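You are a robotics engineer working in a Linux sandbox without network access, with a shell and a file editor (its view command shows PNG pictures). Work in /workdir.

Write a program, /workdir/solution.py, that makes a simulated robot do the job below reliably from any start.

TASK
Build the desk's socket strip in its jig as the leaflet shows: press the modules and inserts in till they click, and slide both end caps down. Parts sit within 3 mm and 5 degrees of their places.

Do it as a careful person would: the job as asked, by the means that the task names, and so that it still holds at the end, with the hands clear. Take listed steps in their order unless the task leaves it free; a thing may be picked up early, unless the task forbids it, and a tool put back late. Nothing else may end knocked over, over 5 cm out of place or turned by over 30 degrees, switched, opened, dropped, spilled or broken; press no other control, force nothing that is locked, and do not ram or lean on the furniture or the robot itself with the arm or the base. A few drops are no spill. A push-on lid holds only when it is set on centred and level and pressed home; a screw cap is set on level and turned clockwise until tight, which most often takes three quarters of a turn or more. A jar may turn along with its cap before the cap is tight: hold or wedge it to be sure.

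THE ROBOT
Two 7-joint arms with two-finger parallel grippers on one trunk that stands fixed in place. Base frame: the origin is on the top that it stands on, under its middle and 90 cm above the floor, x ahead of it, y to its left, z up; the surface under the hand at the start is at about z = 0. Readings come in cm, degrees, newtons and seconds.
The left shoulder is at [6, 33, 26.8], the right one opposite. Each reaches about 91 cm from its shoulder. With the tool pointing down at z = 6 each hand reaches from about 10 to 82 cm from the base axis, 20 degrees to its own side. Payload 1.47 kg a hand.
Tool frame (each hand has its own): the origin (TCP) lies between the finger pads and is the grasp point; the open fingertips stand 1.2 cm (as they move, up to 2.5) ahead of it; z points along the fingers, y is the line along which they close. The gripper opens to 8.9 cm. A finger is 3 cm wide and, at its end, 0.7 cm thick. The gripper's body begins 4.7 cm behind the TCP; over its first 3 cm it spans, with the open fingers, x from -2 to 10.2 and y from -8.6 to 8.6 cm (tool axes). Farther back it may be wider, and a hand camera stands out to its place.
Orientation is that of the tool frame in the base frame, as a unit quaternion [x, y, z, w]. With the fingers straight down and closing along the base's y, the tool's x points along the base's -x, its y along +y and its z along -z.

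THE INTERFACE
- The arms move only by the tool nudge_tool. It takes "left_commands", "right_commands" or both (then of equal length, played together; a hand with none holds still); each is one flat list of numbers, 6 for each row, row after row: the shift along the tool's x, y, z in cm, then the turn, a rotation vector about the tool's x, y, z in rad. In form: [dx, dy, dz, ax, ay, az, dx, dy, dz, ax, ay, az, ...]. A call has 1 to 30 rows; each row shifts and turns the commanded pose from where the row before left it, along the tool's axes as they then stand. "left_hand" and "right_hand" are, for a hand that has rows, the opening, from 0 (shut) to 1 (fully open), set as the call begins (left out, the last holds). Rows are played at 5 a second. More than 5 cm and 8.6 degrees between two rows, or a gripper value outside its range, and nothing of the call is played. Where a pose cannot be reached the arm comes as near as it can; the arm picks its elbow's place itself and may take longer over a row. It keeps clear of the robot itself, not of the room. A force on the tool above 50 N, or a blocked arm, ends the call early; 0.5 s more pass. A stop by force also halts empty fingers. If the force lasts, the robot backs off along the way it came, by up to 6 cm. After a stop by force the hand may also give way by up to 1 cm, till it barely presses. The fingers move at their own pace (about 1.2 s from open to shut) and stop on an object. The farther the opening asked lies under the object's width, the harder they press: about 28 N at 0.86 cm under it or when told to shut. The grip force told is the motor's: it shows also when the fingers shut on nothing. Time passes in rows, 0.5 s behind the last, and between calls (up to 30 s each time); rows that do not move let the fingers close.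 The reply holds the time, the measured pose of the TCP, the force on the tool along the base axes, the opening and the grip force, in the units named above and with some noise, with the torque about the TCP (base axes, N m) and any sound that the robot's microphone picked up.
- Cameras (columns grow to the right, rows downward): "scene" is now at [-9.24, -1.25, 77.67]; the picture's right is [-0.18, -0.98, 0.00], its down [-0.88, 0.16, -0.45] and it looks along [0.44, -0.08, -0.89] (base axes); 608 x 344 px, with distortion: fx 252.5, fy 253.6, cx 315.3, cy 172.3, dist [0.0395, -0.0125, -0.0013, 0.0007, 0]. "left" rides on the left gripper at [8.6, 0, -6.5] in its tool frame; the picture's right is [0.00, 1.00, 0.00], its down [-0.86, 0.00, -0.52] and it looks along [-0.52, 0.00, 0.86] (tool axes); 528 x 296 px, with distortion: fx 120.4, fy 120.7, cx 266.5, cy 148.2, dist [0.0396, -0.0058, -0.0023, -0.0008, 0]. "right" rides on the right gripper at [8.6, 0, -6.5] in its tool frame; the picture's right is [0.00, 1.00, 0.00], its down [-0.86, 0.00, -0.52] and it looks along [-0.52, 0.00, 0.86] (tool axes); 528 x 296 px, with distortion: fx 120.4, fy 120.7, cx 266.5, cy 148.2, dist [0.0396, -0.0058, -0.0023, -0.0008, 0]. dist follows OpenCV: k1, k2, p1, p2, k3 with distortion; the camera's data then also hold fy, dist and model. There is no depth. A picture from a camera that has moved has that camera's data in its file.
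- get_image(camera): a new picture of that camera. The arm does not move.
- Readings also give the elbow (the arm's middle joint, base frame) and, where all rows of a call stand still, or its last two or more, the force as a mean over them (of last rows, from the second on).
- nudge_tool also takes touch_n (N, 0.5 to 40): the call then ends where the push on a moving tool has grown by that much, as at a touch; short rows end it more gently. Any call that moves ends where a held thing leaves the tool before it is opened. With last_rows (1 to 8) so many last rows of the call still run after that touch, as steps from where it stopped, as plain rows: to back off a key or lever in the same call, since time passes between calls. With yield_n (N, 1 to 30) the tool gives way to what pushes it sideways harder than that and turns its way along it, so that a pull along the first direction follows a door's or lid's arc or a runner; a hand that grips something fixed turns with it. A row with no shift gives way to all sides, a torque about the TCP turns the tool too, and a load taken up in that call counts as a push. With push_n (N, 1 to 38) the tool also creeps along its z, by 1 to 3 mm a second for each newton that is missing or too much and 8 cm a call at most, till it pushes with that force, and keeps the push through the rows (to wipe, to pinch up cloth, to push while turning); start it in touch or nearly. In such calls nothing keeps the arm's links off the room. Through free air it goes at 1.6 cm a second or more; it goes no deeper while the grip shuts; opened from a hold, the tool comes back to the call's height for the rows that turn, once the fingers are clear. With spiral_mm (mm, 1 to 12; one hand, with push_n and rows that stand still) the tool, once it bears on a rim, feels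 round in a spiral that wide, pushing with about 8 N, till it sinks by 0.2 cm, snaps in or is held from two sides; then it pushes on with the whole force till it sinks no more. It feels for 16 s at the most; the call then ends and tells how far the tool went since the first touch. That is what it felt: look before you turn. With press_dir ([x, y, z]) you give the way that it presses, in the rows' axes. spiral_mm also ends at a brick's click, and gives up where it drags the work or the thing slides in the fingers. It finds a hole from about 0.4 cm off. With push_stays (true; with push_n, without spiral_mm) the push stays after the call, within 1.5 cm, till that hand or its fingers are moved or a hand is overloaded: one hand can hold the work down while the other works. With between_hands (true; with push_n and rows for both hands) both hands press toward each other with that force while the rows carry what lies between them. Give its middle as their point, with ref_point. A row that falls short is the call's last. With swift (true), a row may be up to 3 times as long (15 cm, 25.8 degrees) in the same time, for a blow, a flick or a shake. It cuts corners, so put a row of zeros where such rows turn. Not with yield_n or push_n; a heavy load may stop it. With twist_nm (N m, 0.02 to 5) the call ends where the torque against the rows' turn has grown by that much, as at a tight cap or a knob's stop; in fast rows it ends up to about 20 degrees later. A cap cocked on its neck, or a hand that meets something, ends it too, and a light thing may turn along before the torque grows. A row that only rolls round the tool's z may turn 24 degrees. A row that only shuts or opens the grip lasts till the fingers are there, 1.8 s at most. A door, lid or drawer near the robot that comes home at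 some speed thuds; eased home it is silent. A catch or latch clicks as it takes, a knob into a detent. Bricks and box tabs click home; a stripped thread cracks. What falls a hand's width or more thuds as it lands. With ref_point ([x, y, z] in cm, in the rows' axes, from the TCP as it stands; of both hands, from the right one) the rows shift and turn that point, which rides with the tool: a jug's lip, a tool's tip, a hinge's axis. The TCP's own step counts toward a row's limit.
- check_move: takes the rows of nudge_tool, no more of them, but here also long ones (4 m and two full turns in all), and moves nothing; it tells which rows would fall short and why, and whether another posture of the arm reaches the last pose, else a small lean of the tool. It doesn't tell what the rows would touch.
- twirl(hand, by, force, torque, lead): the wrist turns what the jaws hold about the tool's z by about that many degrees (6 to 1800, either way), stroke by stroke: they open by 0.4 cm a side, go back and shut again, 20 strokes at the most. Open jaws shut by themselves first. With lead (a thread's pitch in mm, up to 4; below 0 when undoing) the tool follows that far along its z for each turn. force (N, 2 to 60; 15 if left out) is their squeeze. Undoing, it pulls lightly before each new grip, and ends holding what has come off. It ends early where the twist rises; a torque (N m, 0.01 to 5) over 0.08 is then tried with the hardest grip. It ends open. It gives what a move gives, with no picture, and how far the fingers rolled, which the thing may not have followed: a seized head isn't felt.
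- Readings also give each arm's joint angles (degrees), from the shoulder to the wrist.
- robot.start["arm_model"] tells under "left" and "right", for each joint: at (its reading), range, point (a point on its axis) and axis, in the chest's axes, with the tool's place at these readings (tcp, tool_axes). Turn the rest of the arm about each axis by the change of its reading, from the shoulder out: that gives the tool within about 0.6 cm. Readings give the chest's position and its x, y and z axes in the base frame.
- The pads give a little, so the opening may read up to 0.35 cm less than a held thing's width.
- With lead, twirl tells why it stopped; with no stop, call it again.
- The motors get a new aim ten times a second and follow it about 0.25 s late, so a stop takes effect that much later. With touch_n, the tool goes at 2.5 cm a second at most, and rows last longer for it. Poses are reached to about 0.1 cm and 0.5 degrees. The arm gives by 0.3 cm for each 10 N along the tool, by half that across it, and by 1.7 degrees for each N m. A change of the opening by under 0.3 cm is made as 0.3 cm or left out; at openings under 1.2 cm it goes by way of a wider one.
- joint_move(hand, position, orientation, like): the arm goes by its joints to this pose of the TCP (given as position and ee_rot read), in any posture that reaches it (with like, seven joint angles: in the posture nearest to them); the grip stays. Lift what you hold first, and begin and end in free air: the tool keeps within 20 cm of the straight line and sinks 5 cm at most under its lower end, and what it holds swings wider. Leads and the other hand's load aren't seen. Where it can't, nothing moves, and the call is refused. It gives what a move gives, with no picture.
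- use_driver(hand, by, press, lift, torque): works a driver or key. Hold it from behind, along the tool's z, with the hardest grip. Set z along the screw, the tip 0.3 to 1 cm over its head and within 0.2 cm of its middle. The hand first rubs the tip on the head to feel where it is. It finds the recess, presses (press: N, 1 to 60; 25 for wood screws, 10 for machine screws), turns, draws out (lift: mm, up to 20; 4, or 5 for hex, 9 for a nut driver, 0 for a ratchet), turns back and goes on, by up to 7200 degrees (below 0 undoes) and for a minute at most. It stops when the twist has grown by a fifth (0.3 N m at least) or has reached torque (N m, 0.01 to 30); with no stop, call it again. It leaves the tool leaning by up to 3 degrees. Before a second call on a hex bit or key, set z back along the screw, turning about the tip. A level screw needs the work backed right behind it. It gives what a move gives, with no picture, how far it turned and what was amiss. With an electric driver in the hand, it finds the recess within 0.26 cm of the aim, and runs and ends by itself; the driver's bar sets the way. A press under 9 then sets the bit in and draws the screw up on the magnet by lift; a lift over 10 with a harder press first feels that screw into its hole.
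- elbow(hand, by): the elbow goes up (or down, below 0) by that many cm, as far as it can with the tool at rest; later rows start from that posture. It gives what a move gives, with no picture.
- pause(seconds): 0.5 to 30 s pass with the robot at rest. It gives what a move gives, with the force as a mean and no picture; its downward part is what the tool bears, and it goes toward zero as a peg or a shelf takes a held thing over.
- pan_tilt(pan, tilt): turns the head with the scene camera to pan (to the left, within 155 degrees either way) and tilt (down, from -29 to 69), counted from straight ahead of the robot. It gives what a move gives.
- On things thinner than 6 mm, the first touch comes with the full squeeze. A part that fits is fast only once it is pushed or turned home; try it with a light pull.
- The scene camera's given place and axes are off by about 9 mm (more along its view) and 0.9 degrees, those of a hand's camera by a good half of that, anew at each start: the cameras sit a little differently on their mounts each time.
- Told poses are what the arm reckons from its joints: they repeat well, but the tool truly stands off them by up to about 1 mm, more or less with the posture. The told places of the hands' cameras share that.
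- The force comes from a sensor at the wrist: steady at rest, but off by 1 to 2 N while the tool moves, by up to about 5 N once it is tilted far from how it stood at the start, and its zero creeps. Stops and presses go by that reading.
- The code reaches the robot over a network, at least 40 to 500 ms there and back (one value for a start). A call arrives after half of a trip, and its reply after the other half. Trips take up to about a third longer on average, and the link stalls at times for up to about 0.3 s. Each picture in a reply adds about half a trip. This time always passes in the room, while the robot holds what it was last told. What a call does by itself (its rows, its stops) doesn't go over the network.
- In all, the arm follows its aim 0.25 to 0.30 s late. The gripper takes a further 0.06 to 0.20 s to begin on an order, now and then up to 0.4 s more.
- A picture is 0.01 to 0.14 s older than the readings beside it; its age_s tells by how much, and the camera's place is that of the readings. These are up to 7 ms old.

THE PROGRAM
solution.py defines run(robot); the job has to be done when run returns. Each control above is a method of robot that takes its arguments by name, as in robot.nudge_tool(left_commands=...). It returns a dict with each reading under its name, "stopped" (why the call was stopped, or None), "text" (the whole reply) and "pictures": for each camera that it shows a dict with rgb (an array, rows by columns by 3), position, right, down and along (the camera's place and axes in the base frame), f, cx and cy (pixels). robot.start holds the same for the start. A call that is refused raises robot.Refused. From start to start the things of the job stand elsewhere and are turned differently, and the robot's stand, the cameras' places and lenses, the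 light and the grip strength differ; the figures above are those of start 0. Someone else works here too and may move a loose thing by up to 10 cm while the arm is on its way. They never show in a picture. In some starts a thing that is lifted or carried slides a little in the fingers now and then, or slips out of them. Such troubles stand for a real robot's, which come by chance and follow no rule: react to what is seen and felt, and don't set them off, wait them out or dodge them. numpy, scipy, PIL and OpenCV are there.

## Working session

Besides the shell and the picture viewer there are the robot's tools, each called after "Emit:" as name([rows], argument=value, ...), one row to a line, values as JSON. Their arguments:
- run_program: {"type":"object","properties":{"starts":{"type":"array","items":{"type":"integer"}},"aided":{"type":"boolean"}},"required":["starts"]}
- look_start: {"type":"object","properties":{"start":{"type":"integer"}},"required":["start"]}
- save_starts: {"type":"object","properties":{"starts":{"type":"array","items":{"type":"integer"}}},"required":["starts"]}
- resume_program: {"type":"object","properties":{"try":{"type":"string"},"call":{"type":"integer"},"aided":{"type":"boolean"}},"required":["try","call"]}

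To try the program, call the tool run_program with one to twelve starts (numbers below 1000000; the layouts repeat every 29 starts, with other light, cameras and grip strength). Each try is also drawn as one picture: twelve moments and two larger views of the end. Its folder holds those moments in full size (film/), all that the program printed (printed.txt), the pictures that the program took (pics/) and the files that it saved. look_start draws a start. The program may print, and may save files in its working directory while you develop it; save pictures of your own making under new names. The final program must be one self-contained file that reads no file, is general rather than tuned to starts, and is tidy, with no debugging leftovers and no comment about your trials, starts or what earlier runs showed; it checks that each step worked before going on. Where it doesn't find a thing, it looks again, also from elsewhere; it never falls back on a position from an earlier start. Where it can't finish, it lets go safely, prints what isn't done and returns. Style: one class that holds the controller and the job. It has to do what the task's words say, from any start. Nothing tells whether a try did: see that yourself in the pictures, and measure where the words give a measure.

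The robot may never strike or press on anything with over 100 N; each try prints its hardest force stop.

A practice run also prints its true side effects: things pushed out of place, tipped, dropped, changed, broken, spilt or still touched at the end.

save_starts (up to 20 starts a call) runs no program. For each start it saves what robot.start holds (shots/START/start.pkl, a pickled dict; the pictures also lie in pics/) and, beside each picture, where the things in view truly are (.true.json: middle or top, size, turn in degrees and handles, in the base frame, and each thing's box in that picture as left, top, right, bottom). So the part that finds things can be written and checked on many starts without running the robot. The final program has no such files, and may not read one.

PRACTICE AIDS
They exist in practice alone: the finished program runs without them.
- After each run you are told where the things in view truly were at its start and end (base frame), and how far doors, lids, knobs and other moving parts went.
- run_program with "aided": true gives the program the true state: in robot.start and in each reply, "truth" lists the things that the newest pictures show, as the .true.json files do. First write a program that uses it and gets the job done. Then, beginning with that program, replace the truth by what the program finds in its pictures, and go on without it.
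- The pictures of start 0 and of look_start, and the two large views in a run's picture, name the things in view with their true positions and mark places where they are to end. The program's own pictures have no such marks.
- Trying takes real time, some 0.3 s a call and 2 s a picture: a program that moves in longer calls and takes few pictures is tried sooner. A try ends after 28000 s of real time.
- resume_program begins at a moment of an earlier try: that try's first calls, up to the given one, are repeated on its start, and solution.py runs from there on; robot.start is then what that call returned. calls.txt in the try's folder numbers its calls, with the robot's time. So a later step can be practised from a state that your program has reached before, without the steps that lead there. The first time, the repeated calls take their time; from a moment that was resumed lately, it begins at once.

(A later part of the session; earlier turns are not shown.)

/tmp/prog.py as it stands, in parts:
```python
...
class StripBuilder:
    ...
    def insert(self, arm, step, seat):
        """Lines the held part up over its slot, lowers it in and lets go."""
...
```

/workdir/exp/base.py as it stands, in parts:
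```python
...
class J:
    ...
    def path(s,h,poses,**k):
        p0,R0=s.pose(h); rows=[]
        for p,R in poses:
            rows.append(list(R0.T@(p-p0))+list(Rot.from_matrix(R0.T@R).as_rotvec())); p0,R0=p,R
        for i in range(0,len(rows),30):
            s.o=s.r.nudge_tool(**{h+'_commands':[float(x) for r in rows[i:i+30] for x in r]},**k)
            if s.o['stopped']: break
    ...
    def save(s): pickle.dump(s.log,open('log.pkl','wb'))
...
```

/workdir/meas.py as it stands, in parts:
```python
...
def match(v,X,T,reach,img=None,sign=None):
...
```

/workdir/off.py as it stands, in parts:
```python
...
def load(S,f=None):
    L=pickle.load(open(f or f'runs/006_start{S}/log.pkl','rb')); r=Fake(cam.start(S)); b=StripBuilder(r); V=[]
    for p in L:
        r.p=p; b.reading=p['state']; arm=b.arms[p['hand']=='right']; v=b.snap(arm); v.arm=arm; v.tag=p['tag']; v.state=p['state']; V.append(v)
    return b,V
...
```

```bash
cd /workdir && sed -n 1,22p solution.py; sed -n 589,667p solution.py; sed -n 918,1060p solution.py; awk '{print $4}' runs/020_start1038/calls.txt | sort | uniq -c
```

```text
"""Builds the desk's socket strip in its jig, in the order that the leaflet shows.

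The hand cameras are calibrated on the board and the channel. Parts are found by
comparing box models with the pictures, stood upright where they lie, set into
their slots and pressed home. Lengths are in cm and angles in degrees; a pose is
a 4 x 4 matrix in the base frame.
"""
from collections import Counter
from contextlib import suppress
from itertools import islice, product
from types import SimpleNamespace as Record

import cv2
import numpy as np
from numpy.linalg import inv, norm
from scipy.optimize import minimize
from scipy.spatial.transform import Rotation

X, Y, Z = np.eye(3)


# ---------------------------------------------------------------- geometry
class StripBuilder:
    """The controller and the job."""

    def __init__(self, robot):
        self.robot = robot
        self.reading = robot.start
        self.random = np.random.default_rng(0)
        self.arms = [self.make_arm(name, side) for name, side in (("left", 1), ("right", -1))]
        self.room = [Record(shape=DESK, pose=np.eye(4)), Record(shape=HEAD_POLE, pose=np.eye(4))]
        self.room += [arm.column for arm in self.arms]
        self.board = self.strip = self.leaflet = None
        self.loose = []          # the parts that are known to lie about
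        self.vacated = []        # places from which a part has gone
        self.failed = []         # arms and tool poses that did not work out
        self.done = []           # the steps whose parts are home
        self.wary = False        # whether something went wrong since the parts were last seen
        self.clicks = 0

    def make_arm(self, name, side):
        start = self.robot.start
        model, picture = start["arm_model"][name], start["pictures"][name]
        chest = frame(start["chest position"], *start["chest axes"])
        arm = Record(name=name, side=side, zero=np.array(model["at"]), limits=np.array(model["range"]),
                     points=carry(chest, np.array(model["point"])),
                     axes=unit(np.array(model["axis"]) @ chest[:3, :3].T),
                     tool=chest @ frame(model["tcp"], *model["tool_axes"]),
                     mount=np.eye(4), tint=np.zeros(3), held=None, parked=False)
        arm.column = Record(shape=COLUMN, pose=rigid(arm.points[0] * (1, 1, 0)))
        arm.camera = inv(self.tool(arm)) @ frame(*(picture[key] for key in ("position", "right", "down", "along")))
        return arm

    def tool(self, arm):
        return rigid(self.reading[arm.name + "_position"],
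                     Rotation.from_quat(self.reading[arm.name + "_ee_rot"]).as_rotvec())

    def joints(self, arm):
        return np.array(self.reading[arm.name + "_joint angles"])

    def opening(self, arm):
        return self.reading[arm.name + "_grip_width"]

    def things(self, but=None):
        known = [*self.room, self.board, self.strip, self.leaflet, *self.loose]
        return [thing for thing in known if thing is not None and thing is not but]

    def obstacles(self, but=None):
        """The things, and a fence around the board that keeps the hands off the rest of the desk."""
        return self.things(but) + ([Record(shape=FENCE, pose=self.board.pose)] if self.board else [])

    def to_do(self):
        return [step for step in STEPS if not any(step is done for done in self.done)]

    # ------------------------------------------------------------- seeing

    def snap(self, arm):
        picture = self.robot.get_image(camera=arm.name)["pictures"][arm.name]
        rgb = np.array(picture["rgb"], np.float32)
        view = Record(told=frame(*(picture[key] for key in ("position", "right", "down", "along"))),
                      focal=np.array([picture["f"], picture.get("fy", picture["f"])]),
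                      centre=np.array([picture["cx"], picture["cy"]]) - .5,
                      dist=picture.get("dist", np.zeros(5)), opening=self.opening(arm), rgb=rgb,
                      colour=colours_of(rgb))
        self.correct(arm, view)
        return view

    @staticmethod
    def correct(arm, view):
        """Applies the camera's calibration to a view and masks the gripper out."""
        view.pose, view.tint = view.told @ arm.mount, arm.tint
        tool = view.told @ inv(arm.camera)
        palm = int(project(view, carry(tool, np.array([4, 0, -4.])))[1])
        view.free = np.zeros(view.rgb.shape[:2], np.uint8)
        view.free[2:min(palm, len(view.free) * 3 // 4), 2:-2] = 1
        for finger in np.split(hand_points(view.opening), 2):
            pixels = project(view, carry(tool, finger))
            hull = cv2.convexHull(pixels[pixels[:, 0] > 0].astype(np.int32))
            cv2.fillConvexPoly(view.free, hull, 0)
            cv2.polylines(view.free, [hull], True, 0, 4)

    def find_slot(self, view, in_hand):
        """Corrects the strip's place from a view taken right over it."""
        before = self.strip.pose
        sharp = fit_edges(self.strip, [in_hand, *self.things(self.strip)], [view], SHIFT, (2, 2), firmness=800)
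        if sharp < .5:
            self.strip.pose = before

    def memorise_load(self, arm):
        """Keeps the pattern on the part that was just gripped, to tell later whether it has slid."""
        view, load = self.snap(arm), arm.held
        pose, eye = self.tool(arm) @ load.pose, place(view.pose)
        ticks = np.arange(-load.shape.radius, load.shape.radius, .1)
        rays = carry(pose, load.shape.middle) + lattice(ticks[::2], ticks) @ view.pose[:3, :2].T - eye
        depth = cast(load.shape, pose[None], eye, rays.reshape(-1, 3))[0].reshape(rays.shape[:2])
        skin = carry(inv(pose), eye + depth[..., None] * rays)
        shown = sample(view.free, project(view, eye + rays)) * (depth < 999)
        inside = cv2.erode(shown, np.ones((3, 7)))[:, 1:-1] > 0
        load.pairs = np.vstack([skin[:, :-2][inside], skin[:, 2:][inside]])
        load.pattern = pattern(view, carry(pose, load.pairs)).reshape(-1, 3)

    def follow_load(self, arm, view):
        """Finds out whether the held part has slid down or swung between the pads, and by how much."""
        self.check_grip(arm)
        tool, load = self.tool(arm), arm.held
        expected, closing = tool @ load.pose, tool[:3, 1]
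        freedom = np.array([np.r_[unit(Z - closing * closing[2]), 0, 0, 0], np.r_[0, 0, 0, closing]])
        slides = lattice(np.arange(-30, 21) / 20, np.arange(-12, 13) / 16).reshape(-1, 2)
        poses = stepped(expected, slides @ freedom, carry(expected, load.point))
        eye = place(view.pose)
        depth = render([self.strip], eye, carry(expected, load.pairs) - .4 * Z - eye)[0]
        shown = (depth > 1).reshape(2, -1).all(0)
        match = pattern(view, carry(poses, load.pairs[np.tile(shown, 2)])) @ unit(load.pattern[shown].ravel())
        match -= abs(slides) @ (.1, .3) + .15 * (slides[:, 1] != 0)
        still, best = match[(abs(slides) < (.12, .07)).all(1)].max(), match.argmax()
        if match[best] < max(still + .15, .4):
            return False
        load.pose = inv(tool) @ poses[best]
        return True

    # ------------------------------------------------------------- moving

    def nudge(self, arm, rows, **options):
        """Plays rows and counts the clicks; tells whether the call ended early."""
        self.reading = self.robot.nudge_tool(**{arm.name + "_commands": np.ravel(rows).tolist()}, **options)
        self.clicks += any(line.startswith("heard") and ("snap" in line or "click" in line)
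                           for line in self.reading["text"].splitlines())
        return bool(self.reading["stopped"])

    def glide(self, arm, goal, stride=2., **options):
        """Moves the tool in a straight line; tells whether it was stopped."""
        here = self.tool(arm)
        length, angle = apart(here, goal)
        count = int(np.clip(np.ceil(max(length / stride, angle / 6)), 1, 30))
        step = np.r_[place(goal) - place(here), rotvec(goal @ inv(here))]
        poses = stepped(here, np.outer(np.linspace(0, 1, count + 1), step), place(here))
        moves = inv(poses[:-1]) @ poses[1:]
        return self.nudge(arm, np.c_[place(moves), rotvec(moves)], **options)

    def check_reach(self, arm, goal):
        """Asks the robot whether it would go straight to a pose."""
        move = inv(self.tool(arm)) @ goal
        reply = self.robot.check_move(**{arm.name + "_commands": np.r_[place(move), rotvec(move)].tolist()})
        if "fall short" in reply["text"]:
            self.avoid(arm, goal)
            raise RuntimeError("the arm would meet the robot itself")

    def set_fingers(self, arm, opening):
        if abs(opening - self.opening(arm)) > .15:
            self.nudge(arm, np.zeros(6), **{arm.name + "_hand": float(min(opening / FULL_OPENING, 1))})

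    def travel_height(self):
        return HIGH if self.wary or any(map(is_perched, self.loose)) else LOW

    def raised(self, tools, opening, load=None, way=Z):
        """The tool moved along a way till all of the hand and its load is at the travelling height."""
        lowest = carry(tools, outline(opening, load)[0])[..., 2].min(-1)
        return rigid(np.multiply.outer(np.maximum(self.travel_height() - lowest, 0) / way[2], way)) @ tools

    def lift(self, arm, extra=0):
        goal = rigid(extra * Z) @ self.raised(self.tool(arm), self.opening(arm), arm.held)
        if apart(self.tool(arm), goal)[0] > .3:
            self.glide(arm, goal, **({"touch_n": 18} if arm.held else {}))

    def way_is_free(self, arm, postures):
        """Whether the arm stays off everything while its joints turn evenly through the postures."""
        joints = np.vstack([np.linspace(start, end, int(abs(end - start).max() / 4) + 2)
                            for start, end in zip(postures, postures[1:])])
        tall = [thing for thing in self.obstacles() if thing.shape.high[2] > RIM]
        tall.append(Record(shape=DESK, pose=rigid((self.travel_height() - 2.4) * Z)))
        tools = chain(arm, joints)[0]
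        gaps = np.c_[hand_gap(tall, tools, self.opening(arm), arm.held), wrist_gap(tall, arm, joints)]
        return (gaps > np.minimum(gaps[[0, -1]].min(0) - .2, 1.2)).all()

    def swing(self, arm, goal, posture):
        """Turns the joints to a pose, or shifts straight to one that is near; tells whether the arm set off."""
        orientation = Rotation.from_matrix(goal[:3, :3]).as_quat()
        try:
            self.reading = self.robot.joint_move(hand=arm.name, position=place(goal).tolist(),
                                                 orientation=orientation.tolist(), like=posture.tolist())
        except self.robot.Refused:
            length, angle = apart(self.tool(arm), goal)
            if length > 19 or angle > 15 or abs(posture - self.joints(arm)).max() > 60:
                return False
            self.glide(arm, goal, stride=.5, touch_n=6)
        return True

    def travel(self, arm, goal):
        """Goes through free air, by way of higher places if the direct way is not free."""
        def higher(pose, by):
            inward = (30, 12 * arm.side, 0) - place(pose) * (1, 1, 0)
            return rigid(unit(inward) * min(norm(inward), by) + min(by, max(38 - pose[2, 3], 0)) * Z) @ pose

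        arm.parked = False
        for start_by, goal_by in sorted(product((0, 4, 12, 25), repeat=2), key=sum):
            stops = [higher(pose, by) for pose, by in ((self.tool(arm), start_by), (goal, goal_by)) if by] + [goal]
            postures, strain = solve(arm, stops)
            if np.isinf(strain).any() or not self.way_is_free(arm, [self.joints(arm), *postures]):
                continue
            for stop, posture in zip(stops, postures):
                if not self.swing(arm, stop, posture):
                    break
                self.check_grip(arm)
                length, angle = apart(self.tool(arm), stop)
                if length > 1 or angle > 4:
                    self.avoid(arm, goal)
                    raise RuntimeError("the arm was held up")
            else:
                return
        self.avoid(arm, goal)
        raise RuntimeError("the arm found no way")

    def park(self, arm):
        """Swings the arm out to its own side, high over the desk."""
        if not arm.parked:
            outward = turn(Z, 60 * arm.side)[:3, 0]
            self.travel(arm, downward(place(arm.column.pose) + 28 * outward + 36 * Z, bearing(-outward)))
            arm.parked = True

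    def make_room_for(self, arm):
        for other in self.arms:
            if other is not arm:
                self.park(other)

     16 check_move
    137 get_image
    134 joint_move
    264 nudge_tool
```

```bash
cd /workdir && cat > /tmp/picks.py <<'EOF'
import glob, json, sys, re
import numpy as np
L={'check_move':'C','get_image':'I','joint_move':'J','nudge_tool':'n'}
def picks(d):
    calls=[l.split() for l in open(d+'/calls.txt')]
    pics=[p for p in sorted(glob.glob(d+'/pics/*.png')) if not p.split('/')[-1].startswith('000_')]
    out=[];k=0
    for c in calls:
        ch=L[c[3]]
        if ch=='C': out.append(dict(t=float(c[1]),s='',p=[]))
        if out: out[-1]['s']+=ch
        if ch=='I':
            if out: out[-1]['p'].append(pics[k])
            k+=1
    assert k==len(pics),(k,len(pics))
    return out
def kind(s):
    m=re.match(r'Cn{2,6}I(.*)',s)
    if not m: return 'nogrip'
    r=m.group(1)
    if re.match(r'nJ+nIn{3,5}In',r): return 'fit'
    if re.match(r'nJ+nIn{1,2}In{3,5}In',r): return 'slid'
    if re.match(r'nJ+n{3,5}J',r): return 'setdown'
    return 'other'
if __name__=='__main__':
    for d in sorted(glob.glob('runs/01[89]_*')+glob.glob('runs/020_*')):
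        P=picks(d); K=[kind(p['s']) for p in P]
        print(d[5:],len(P),{k:K.count(k) for k in sorted(set(K))},[(i,p['s'][:30]) for i,(p,k) in enumerate(zip(P,K)) if k in('other','nogrip')])
EOF
python3 /tmp/picks.py
```

```text
018_start1015 11 {'fit': 9, 'slid': 2} []
018_start1017 14 {'fit': 10, 'other': 1, 'setdown': 2, 'slid': 1} [(8, 'CnnnnInJnnJIJIJIJIJInJIJI')]
018_start1018 16 {'fit': 10, 'nogrip': 1, 'other': 1, 'setdown': 3, 'slid': 1} [(2, 'CnnnnnnJIJIJIJIJInJIJI'), (10, 'CnnnnInJnnJIJIJIJIJInJIJI')]
018_start1020 13 {'fit': 10, 'setdown': 2, 'slid': 1} []
018_start1023 12 {'fit': 11, 'setdown': 1} []
018_start1028 13 {'fit': 11, 'setdown': 2} []
018_start1033 12 {'fit': 8, 'other': 1, 'slid': 3} [(7, 'CnnnnInJnnJIJIJIJIJInJIJI')]
018_start1035 13 {'fit': 11, 'setdown': 2} []
018_start1040 13 {'fit': 9, 'nogrip': 1, 'setdown': 1, 'slid': 2} [(8, 'CnnnnnnnJIJIJIJIJInJIJI')]
018_start1041 11 {'fit': 11} []
018_start1042 11 {'fit': 11} []
018_start1043 11 {'fit': 11} []
019_start1016 11 {'fit': 11} []
019_start1019 11 {'fit': 11} []
019_start1021 13 {'fit': 11, 'nogrip': 1, 'setdown': 1} [(3, 'CnnnnnnJIJIJIJIJInJIJI')]
019_start1022 11 {'fit': 11} []
019_start1024 12 {'fit': 11, 'setdown': 1} []
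019_start1025 14 {'fit': 11, 'setdown': 3} []
019_start1026 11 {'fit': 11} []
019_start1027 12 {'fit': 11, 'setdown': 1} []
019_start1029 12 {'fit': 11, 'setdown': 1} []
020_start1030 11 {'fit': 11} []
020_start1031 12 {'fit': 11, 'other': 1} [(8, 'CnnnnInnnJIJIJIJIJInJIJI')]
020_start1032 13 {'fit': 11, 'setdown': 2} []
020_start1034 17 {'fit': 11, 'setdown': 6} []
020_start1036 13 {'fit': 9, 'setdown': 2, 'slid': 2} []
020_start1037 13 {'fit': 11, 'setdown': 2} []
020_start1038 16 {'fit': 11, 'other': 1, 'setdown': 4} [(11, 'CnnnInnnnJIJIJIJIJInJInnJIJI')]
020_start1039 13 {'fit': 11, 'setdown': 2} []
```

```bash
cd /workdir && cat > /tmp/sheet.py <<'EOF'
import sys,glob
sys.path.insert(0,'/tmp')
from picks import *
from PIL import Image, ImageDraw
def sheet(items,name):
    w,h=330,220
    o=Image.new('RGB',(w*4,h*len(items)))
    for r,(n,i) in enumerate(items):
        d=glob.glob('runs/0*_start%d'%n)[-1]; P=picks(d)
        fs=[P[i-1]['p'][-1],P[i]['p'][0],P[i]['p'][1],P[i]['p'][-1]]
        for c,(f,lab) in enumerate(zip(fs,('before pick','1st after','2nd after','before next pick'))):
            im=Image.open(f).convert('RGB').crop((130,20,400,200)).resize((w,h),Image.LANCZOS)
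            ImageDraw.Draw(im).text((3,3),'%d #%d %s'%(n,i,lab),fill=(255,255,0))
            o.paste(im,(c*w,r*h))
    o.save(name)
sheet([(1017,8),(1018,10),(1033,7),(1031,8),(1038,11)],'/tmp/a.png')
sheet([(1018,2),(1040,8),(1021,3)],'/tmp/b.png')
w,h=220,150
o=Image.new('RGB',(w*6,h*6))
for r,n in enumerate((1034,1038)):
    P=picks(glob.glob('runs/0*_start%d'%n)[-1])
    for i,p in enumerate(P):
        im=Image.open(p['p'][0]).convert('RGB').crop((170,90,360,220)).resize((w,h),Image.LANCZOS)
        ImageDraw.Draw(im).text((3,3),'%d #%d %s %ds'%(n,i,kind(p['s']),p['t']),fill=(255,255,0))
        o.paste(im,(i%6*w,(r*3+i//6)*h))
o.save('/tmp/c.png')
EOF
python3 /tmp/sheet.py
```

```text
(no output)
```

View /tmp/a.png

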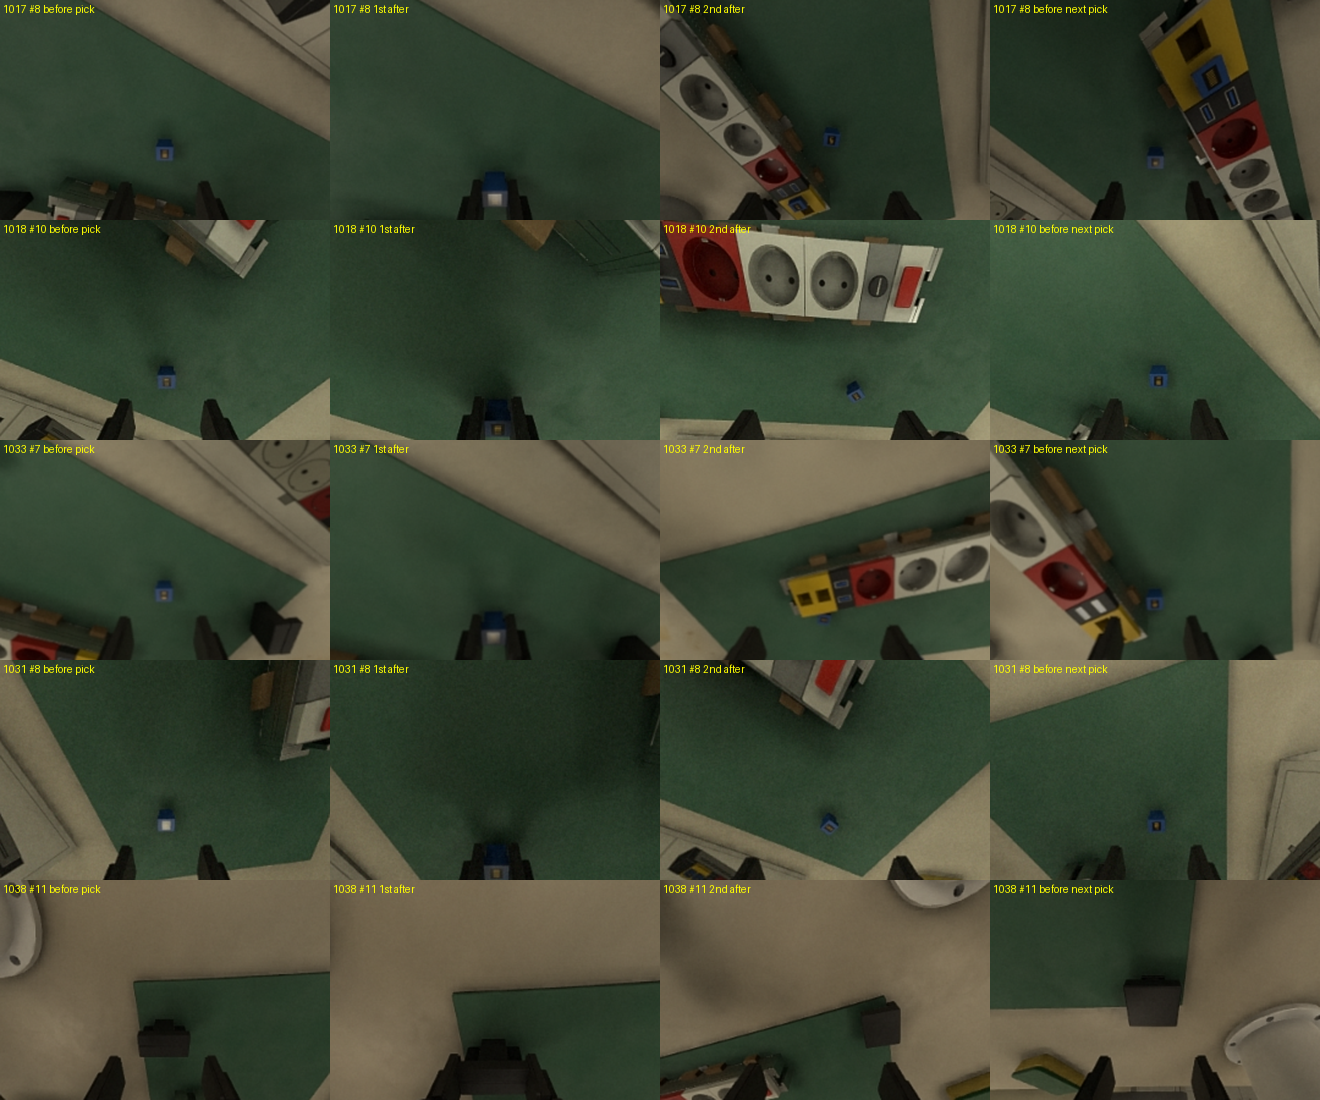

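View /tmp/b.png

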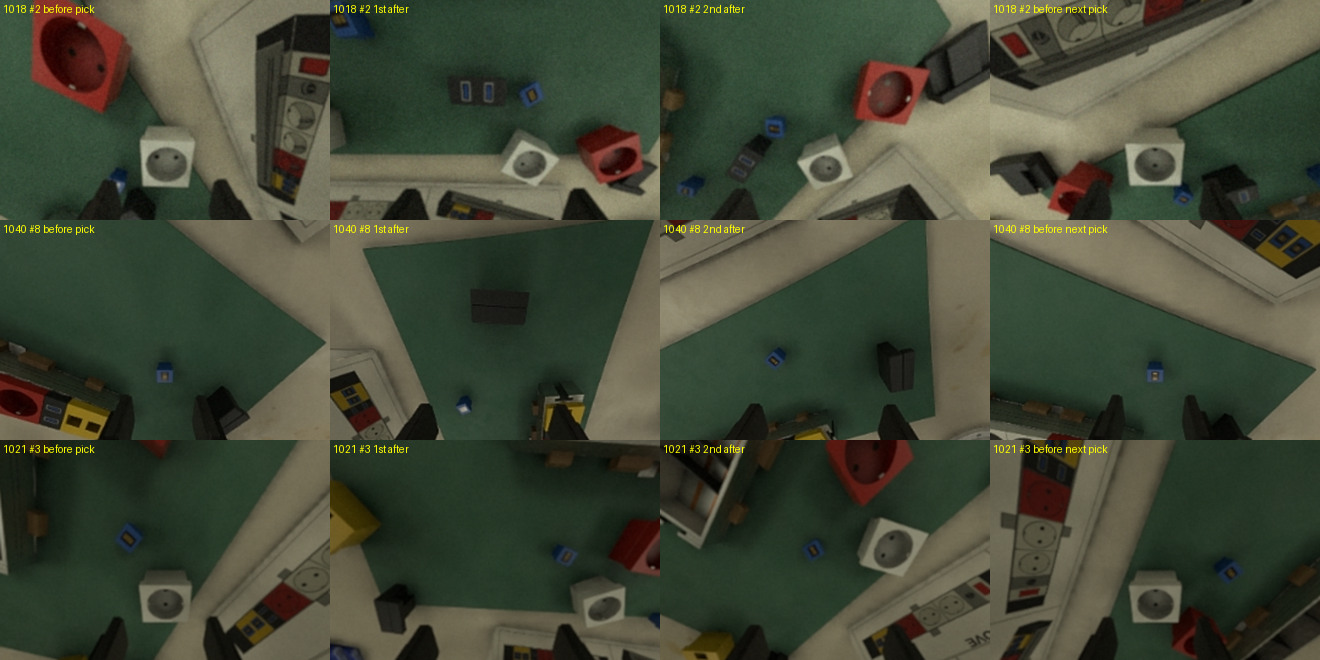

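View /tmp/c.png

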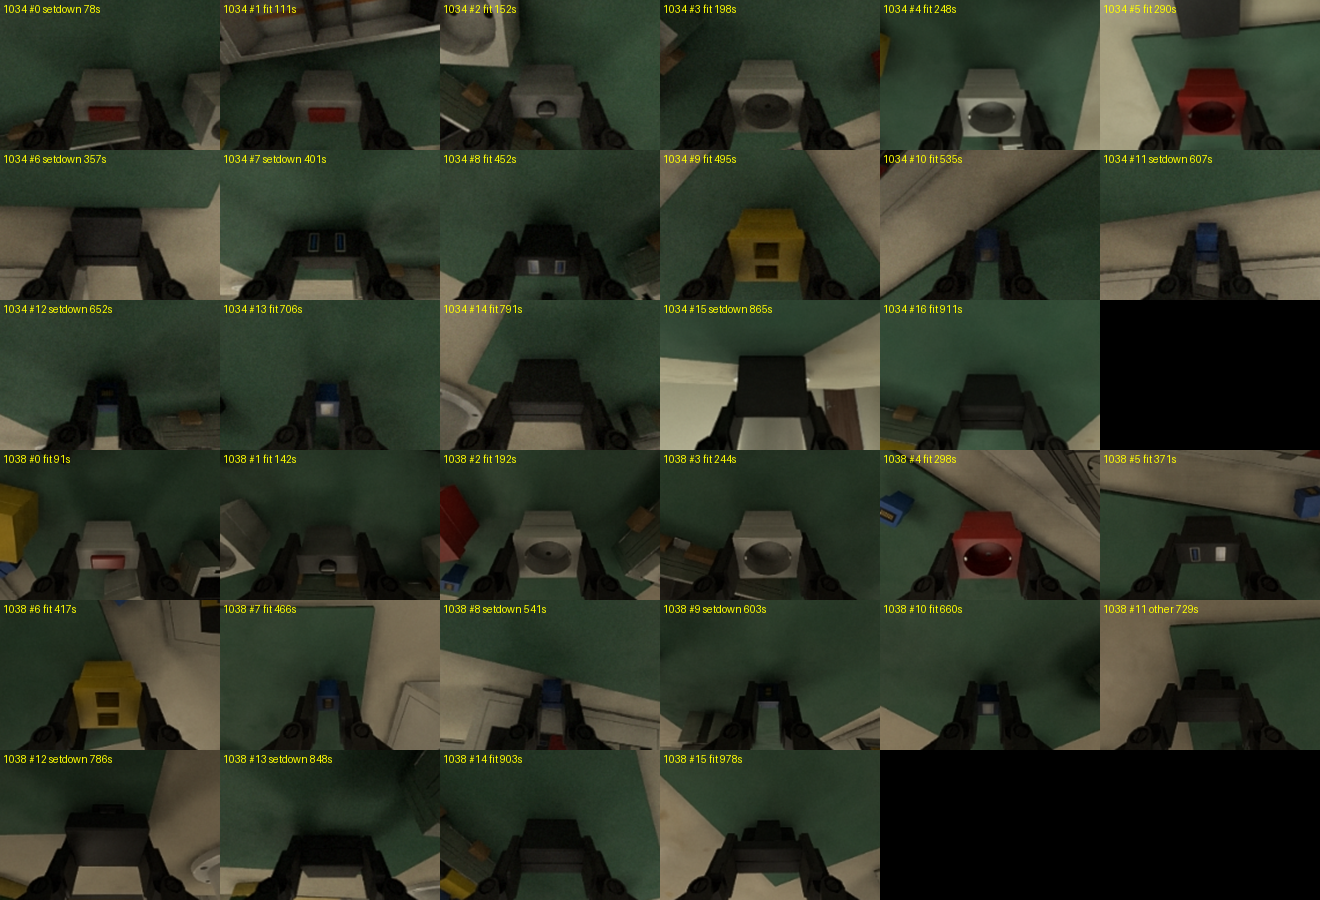

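```bash
cd /workdir && cat > /tmp/sheet2.py <<'EOF'
import sys,glob,json,os
sys.path.insert(0,'/tmp')
from picks import *
from PIL import Image, ImageDraw
items=[]
for d in sorted(glob.glob('runs/01[89]_*')+glob.glob('runs/020_*')):
    P=picks(d); pics=sorted(glob.glob(d+'/pics/*.png'))
    for i,p in enumerate(P):
        if kind(p['s'])=='setdown':
            items.append((d[-4:],i,pics[pics.index(p['p'][0])-1]))
w,h=190,160
o=Image.new('RGB',(w*7,h*((len(items)+6)//7)))
for k,(n,i,f) in enumerate(items):
    im=Image.open(f).convert('RGB').crop((207,90,326,190)).resize((w,h),Image.LANCZOS).point(lambda v:int(255*(v/255)**.7))
    ImageDraw.Draw(im).text((3,3),'%s #%d'%(n,i),fill=(255,255,0))
    o.paste(im,(k%7*w,k//7*h))
o.save('/tmp/d.png'); print(len(items))
EOF
python3 /tmp/sheet2.py; ls shots | tr '\n' ' '; f=$(ls shots/0/pics/*.true.json shots/0/*.true.json 2>/dev/null | head -1); echo $f; head -c 500 $f
```

```text
38
0 1 10 11 12 13 14 15 16 17 18 19 2 20 21 22 23 24 25 26 27 28 29 3 30 31 32 4 5 58 6 61 7 8 87 9 shots/0/pics/000_left.true.json
{"time_s": 0.0, "things": [{"name": "channel end cap", "centre": [21.5, 23.2, 3.1], "size": [2.8, 5.2, 4.6], "yaw": 90.0, "tilt": 0, "foot_top_z": [0.8, 5.4], "box": [300, 19, 321, 57]}, {"name": "channel end cap", "centre": [38.8, -23.4, 3.1], "size": [2.8, 5.2, 4.6], "yaw": -128.0, "tilt": 0, "foot_top_z": [0.8, 5.4], "box": [124, 105, 151, 130]}, {"name": "switch module", "centre": [28.6, -14.7, 3.1], "size": [2.2, 4.9, 4.6], "yaw": 165.0, "tilt": 0, "foot_top_z": [0.8, 5.4], "box": [132, 69,
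```

View /tmp/d.png

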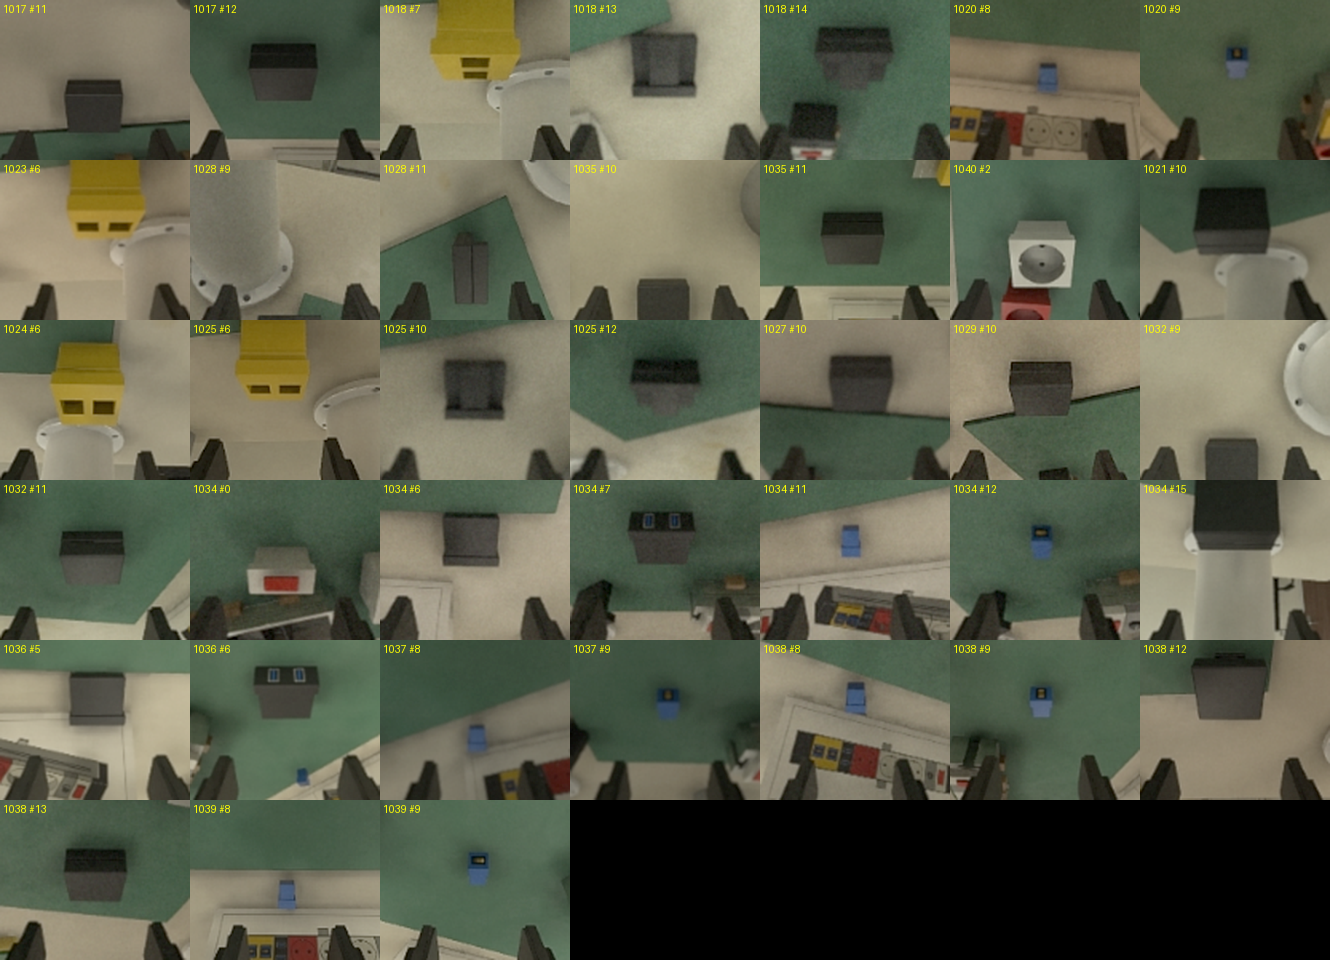

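```bash
cd /workdir && python3 - <<'EOF'
import glob,json
from PIL import Image
for n in (1017,1018,1020,1025,1027,1028,1029,1032,1034,1035,1036,1037,1038,1039):
    s=set();caps=set()
    for f in glob.glob('shots/%d/pics/*.true.json'%(n%29)):
        for t in json.load(open(f))['things']:
            if 'cap' in t['name']: caps.add(tuple(t['centre']))
            if any(k in t['name'] for k in('cap','module','insert')) and t.get('tilt',0)>30: s.add((t['name'],t['tilt']))
    print(n,n%29,'caps listed',len(caps),sorted(s))
fs=sorted(glob.glob('runs/019_start1025/pics/*.png'))[:12]
o=Image.new('RGB',(440*3,247*4))
for k,f in enumerate(fs): o.paste(Image.open(f).convert('RGB').resize((440,247)),(k%3*440,k//3*247))
o.save('/tmp/e.png')
EOF
cmp solution.py good/v4_final.py && cmp solution.py runs/020_start1039/solution.py && echo same
```

```text
1017 2 caps listed 1 []
1018 3 caps listed 2 [('channel end cap', 90)]
1020 5 caps listed 2 [('network insert', 85)]
1025 10 caps listed 2 [('channel end cap', 90)]
1027 12 caps listed 2 [('channel end cap', 85)]
1028 13 caps listed 2 []
1029 14 caps listed 2 [('channel end cap', 85)]
1032 17 caps listed 2 [('channel end cap', 85)]
1034 19 caps listed 2 [('charging module', 88), ('network insert', 84)]
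1035 20 caps listed 1 []
1036 21 caps listed 2 [('charging module', 76)]
1037 22 caps listed 2 [('network insert', 85)]
1038 23 caps listed 2 [('network insert', 85)]
1039 24 caps listed 2 [('network insert', 84)]
same
```

View /tmp/e.png

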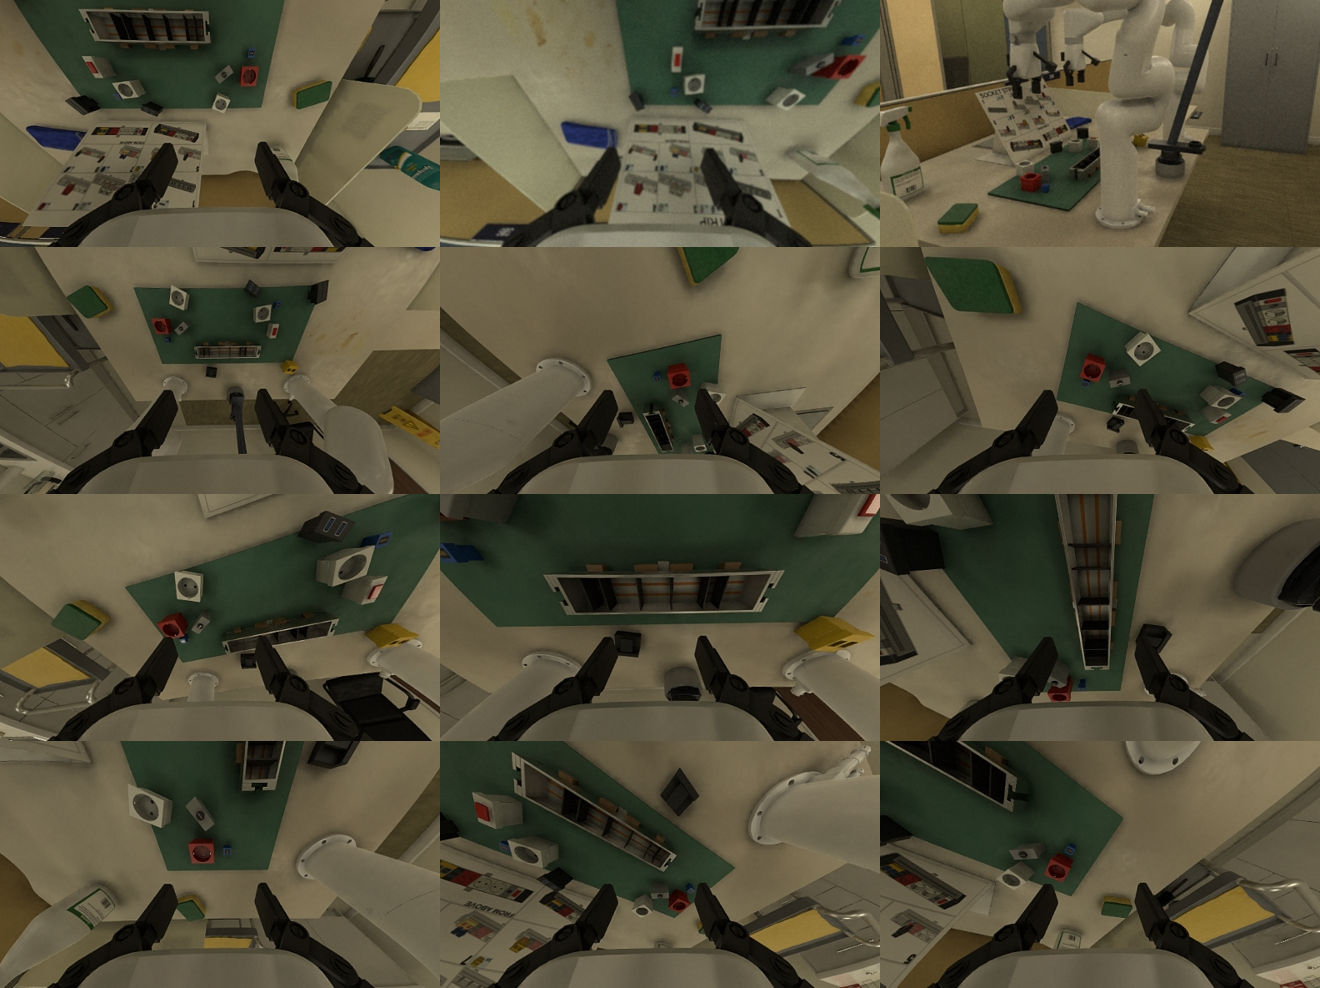

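```bash
cd /workdir && python3 - <<'EOF'
import glob,sys
sys.path.insert(0,'/tmp')
from picks import *
from PIL import Image, ImageDraw
o=Image.new('RGB',(440*3,247*4))
for r,(n,i) in enumerate(((1017,11),(1035,10),(1028,9))):
    d='runs/018_start%d'%n
    fs=sorted(glob.glob(d+'/pics/*.png')); P=picks(d)
    sel=[(fs[4],'survey'),(fs[10],'survey'),(P[i]['p'][0],'gripped')]
    if n==1028: sel+=[(P[j]['p'][0],'gripped #%d'%j) for j in (10,11,12)]
    for c,(f,l) in enumerate(sel):
        im=Image.open(f).convert('RGB').resize((440,247),Image.LANCZOS).point(lambda v:int(255*(v/255)**.7))
        ImageDraw.Draw(im).text((3,3),'%d %s'%(n,l),fill=(255,0,0)); o.paste(im,(c%3*440,(r+c//3)*247))
o.save('/tmp/f.png')
EOF
```

```text
(no output)
```

View /tmp/f.png

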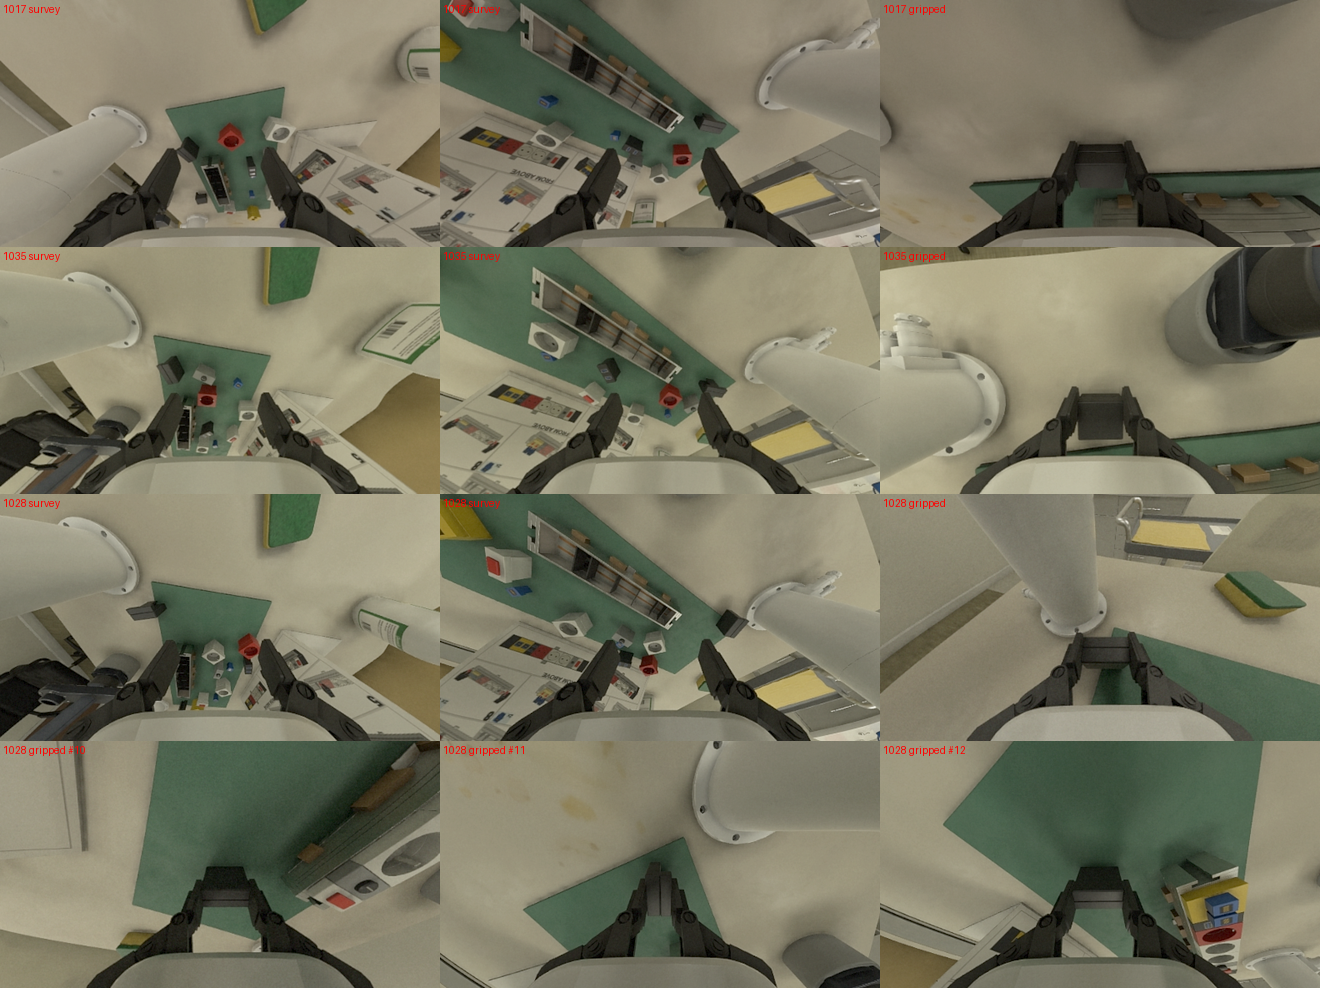

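```bash
cd /workdir && python3 - <<'EOF'
import glob
from PIL import Image
o=Image.new('RGB',(1200,400))
for r,n in enumerate((1017,1035)):
    f=sorted(glob.glob('runs/018_start%d/pics/*.png'%n))[3]
    o.paste(Image.open(f).convert('RGB').crop((190,70,400,210)).resize((600,400),Image.LANCZOS).point(lambda v:int(255*(v/255)**.7)),(r*600,0))
o.save('/tmp/g.png')
EOF
```

```text
(no output)
```

View /tmp/g.png

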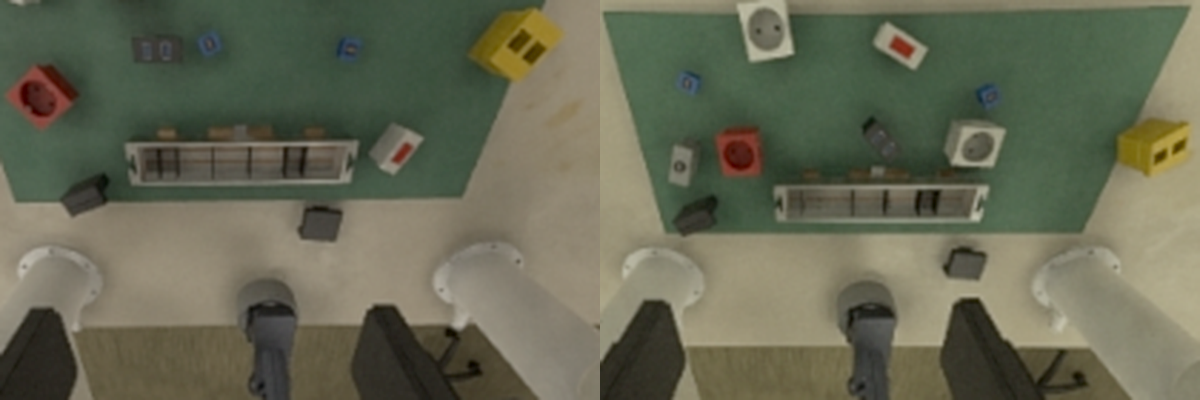

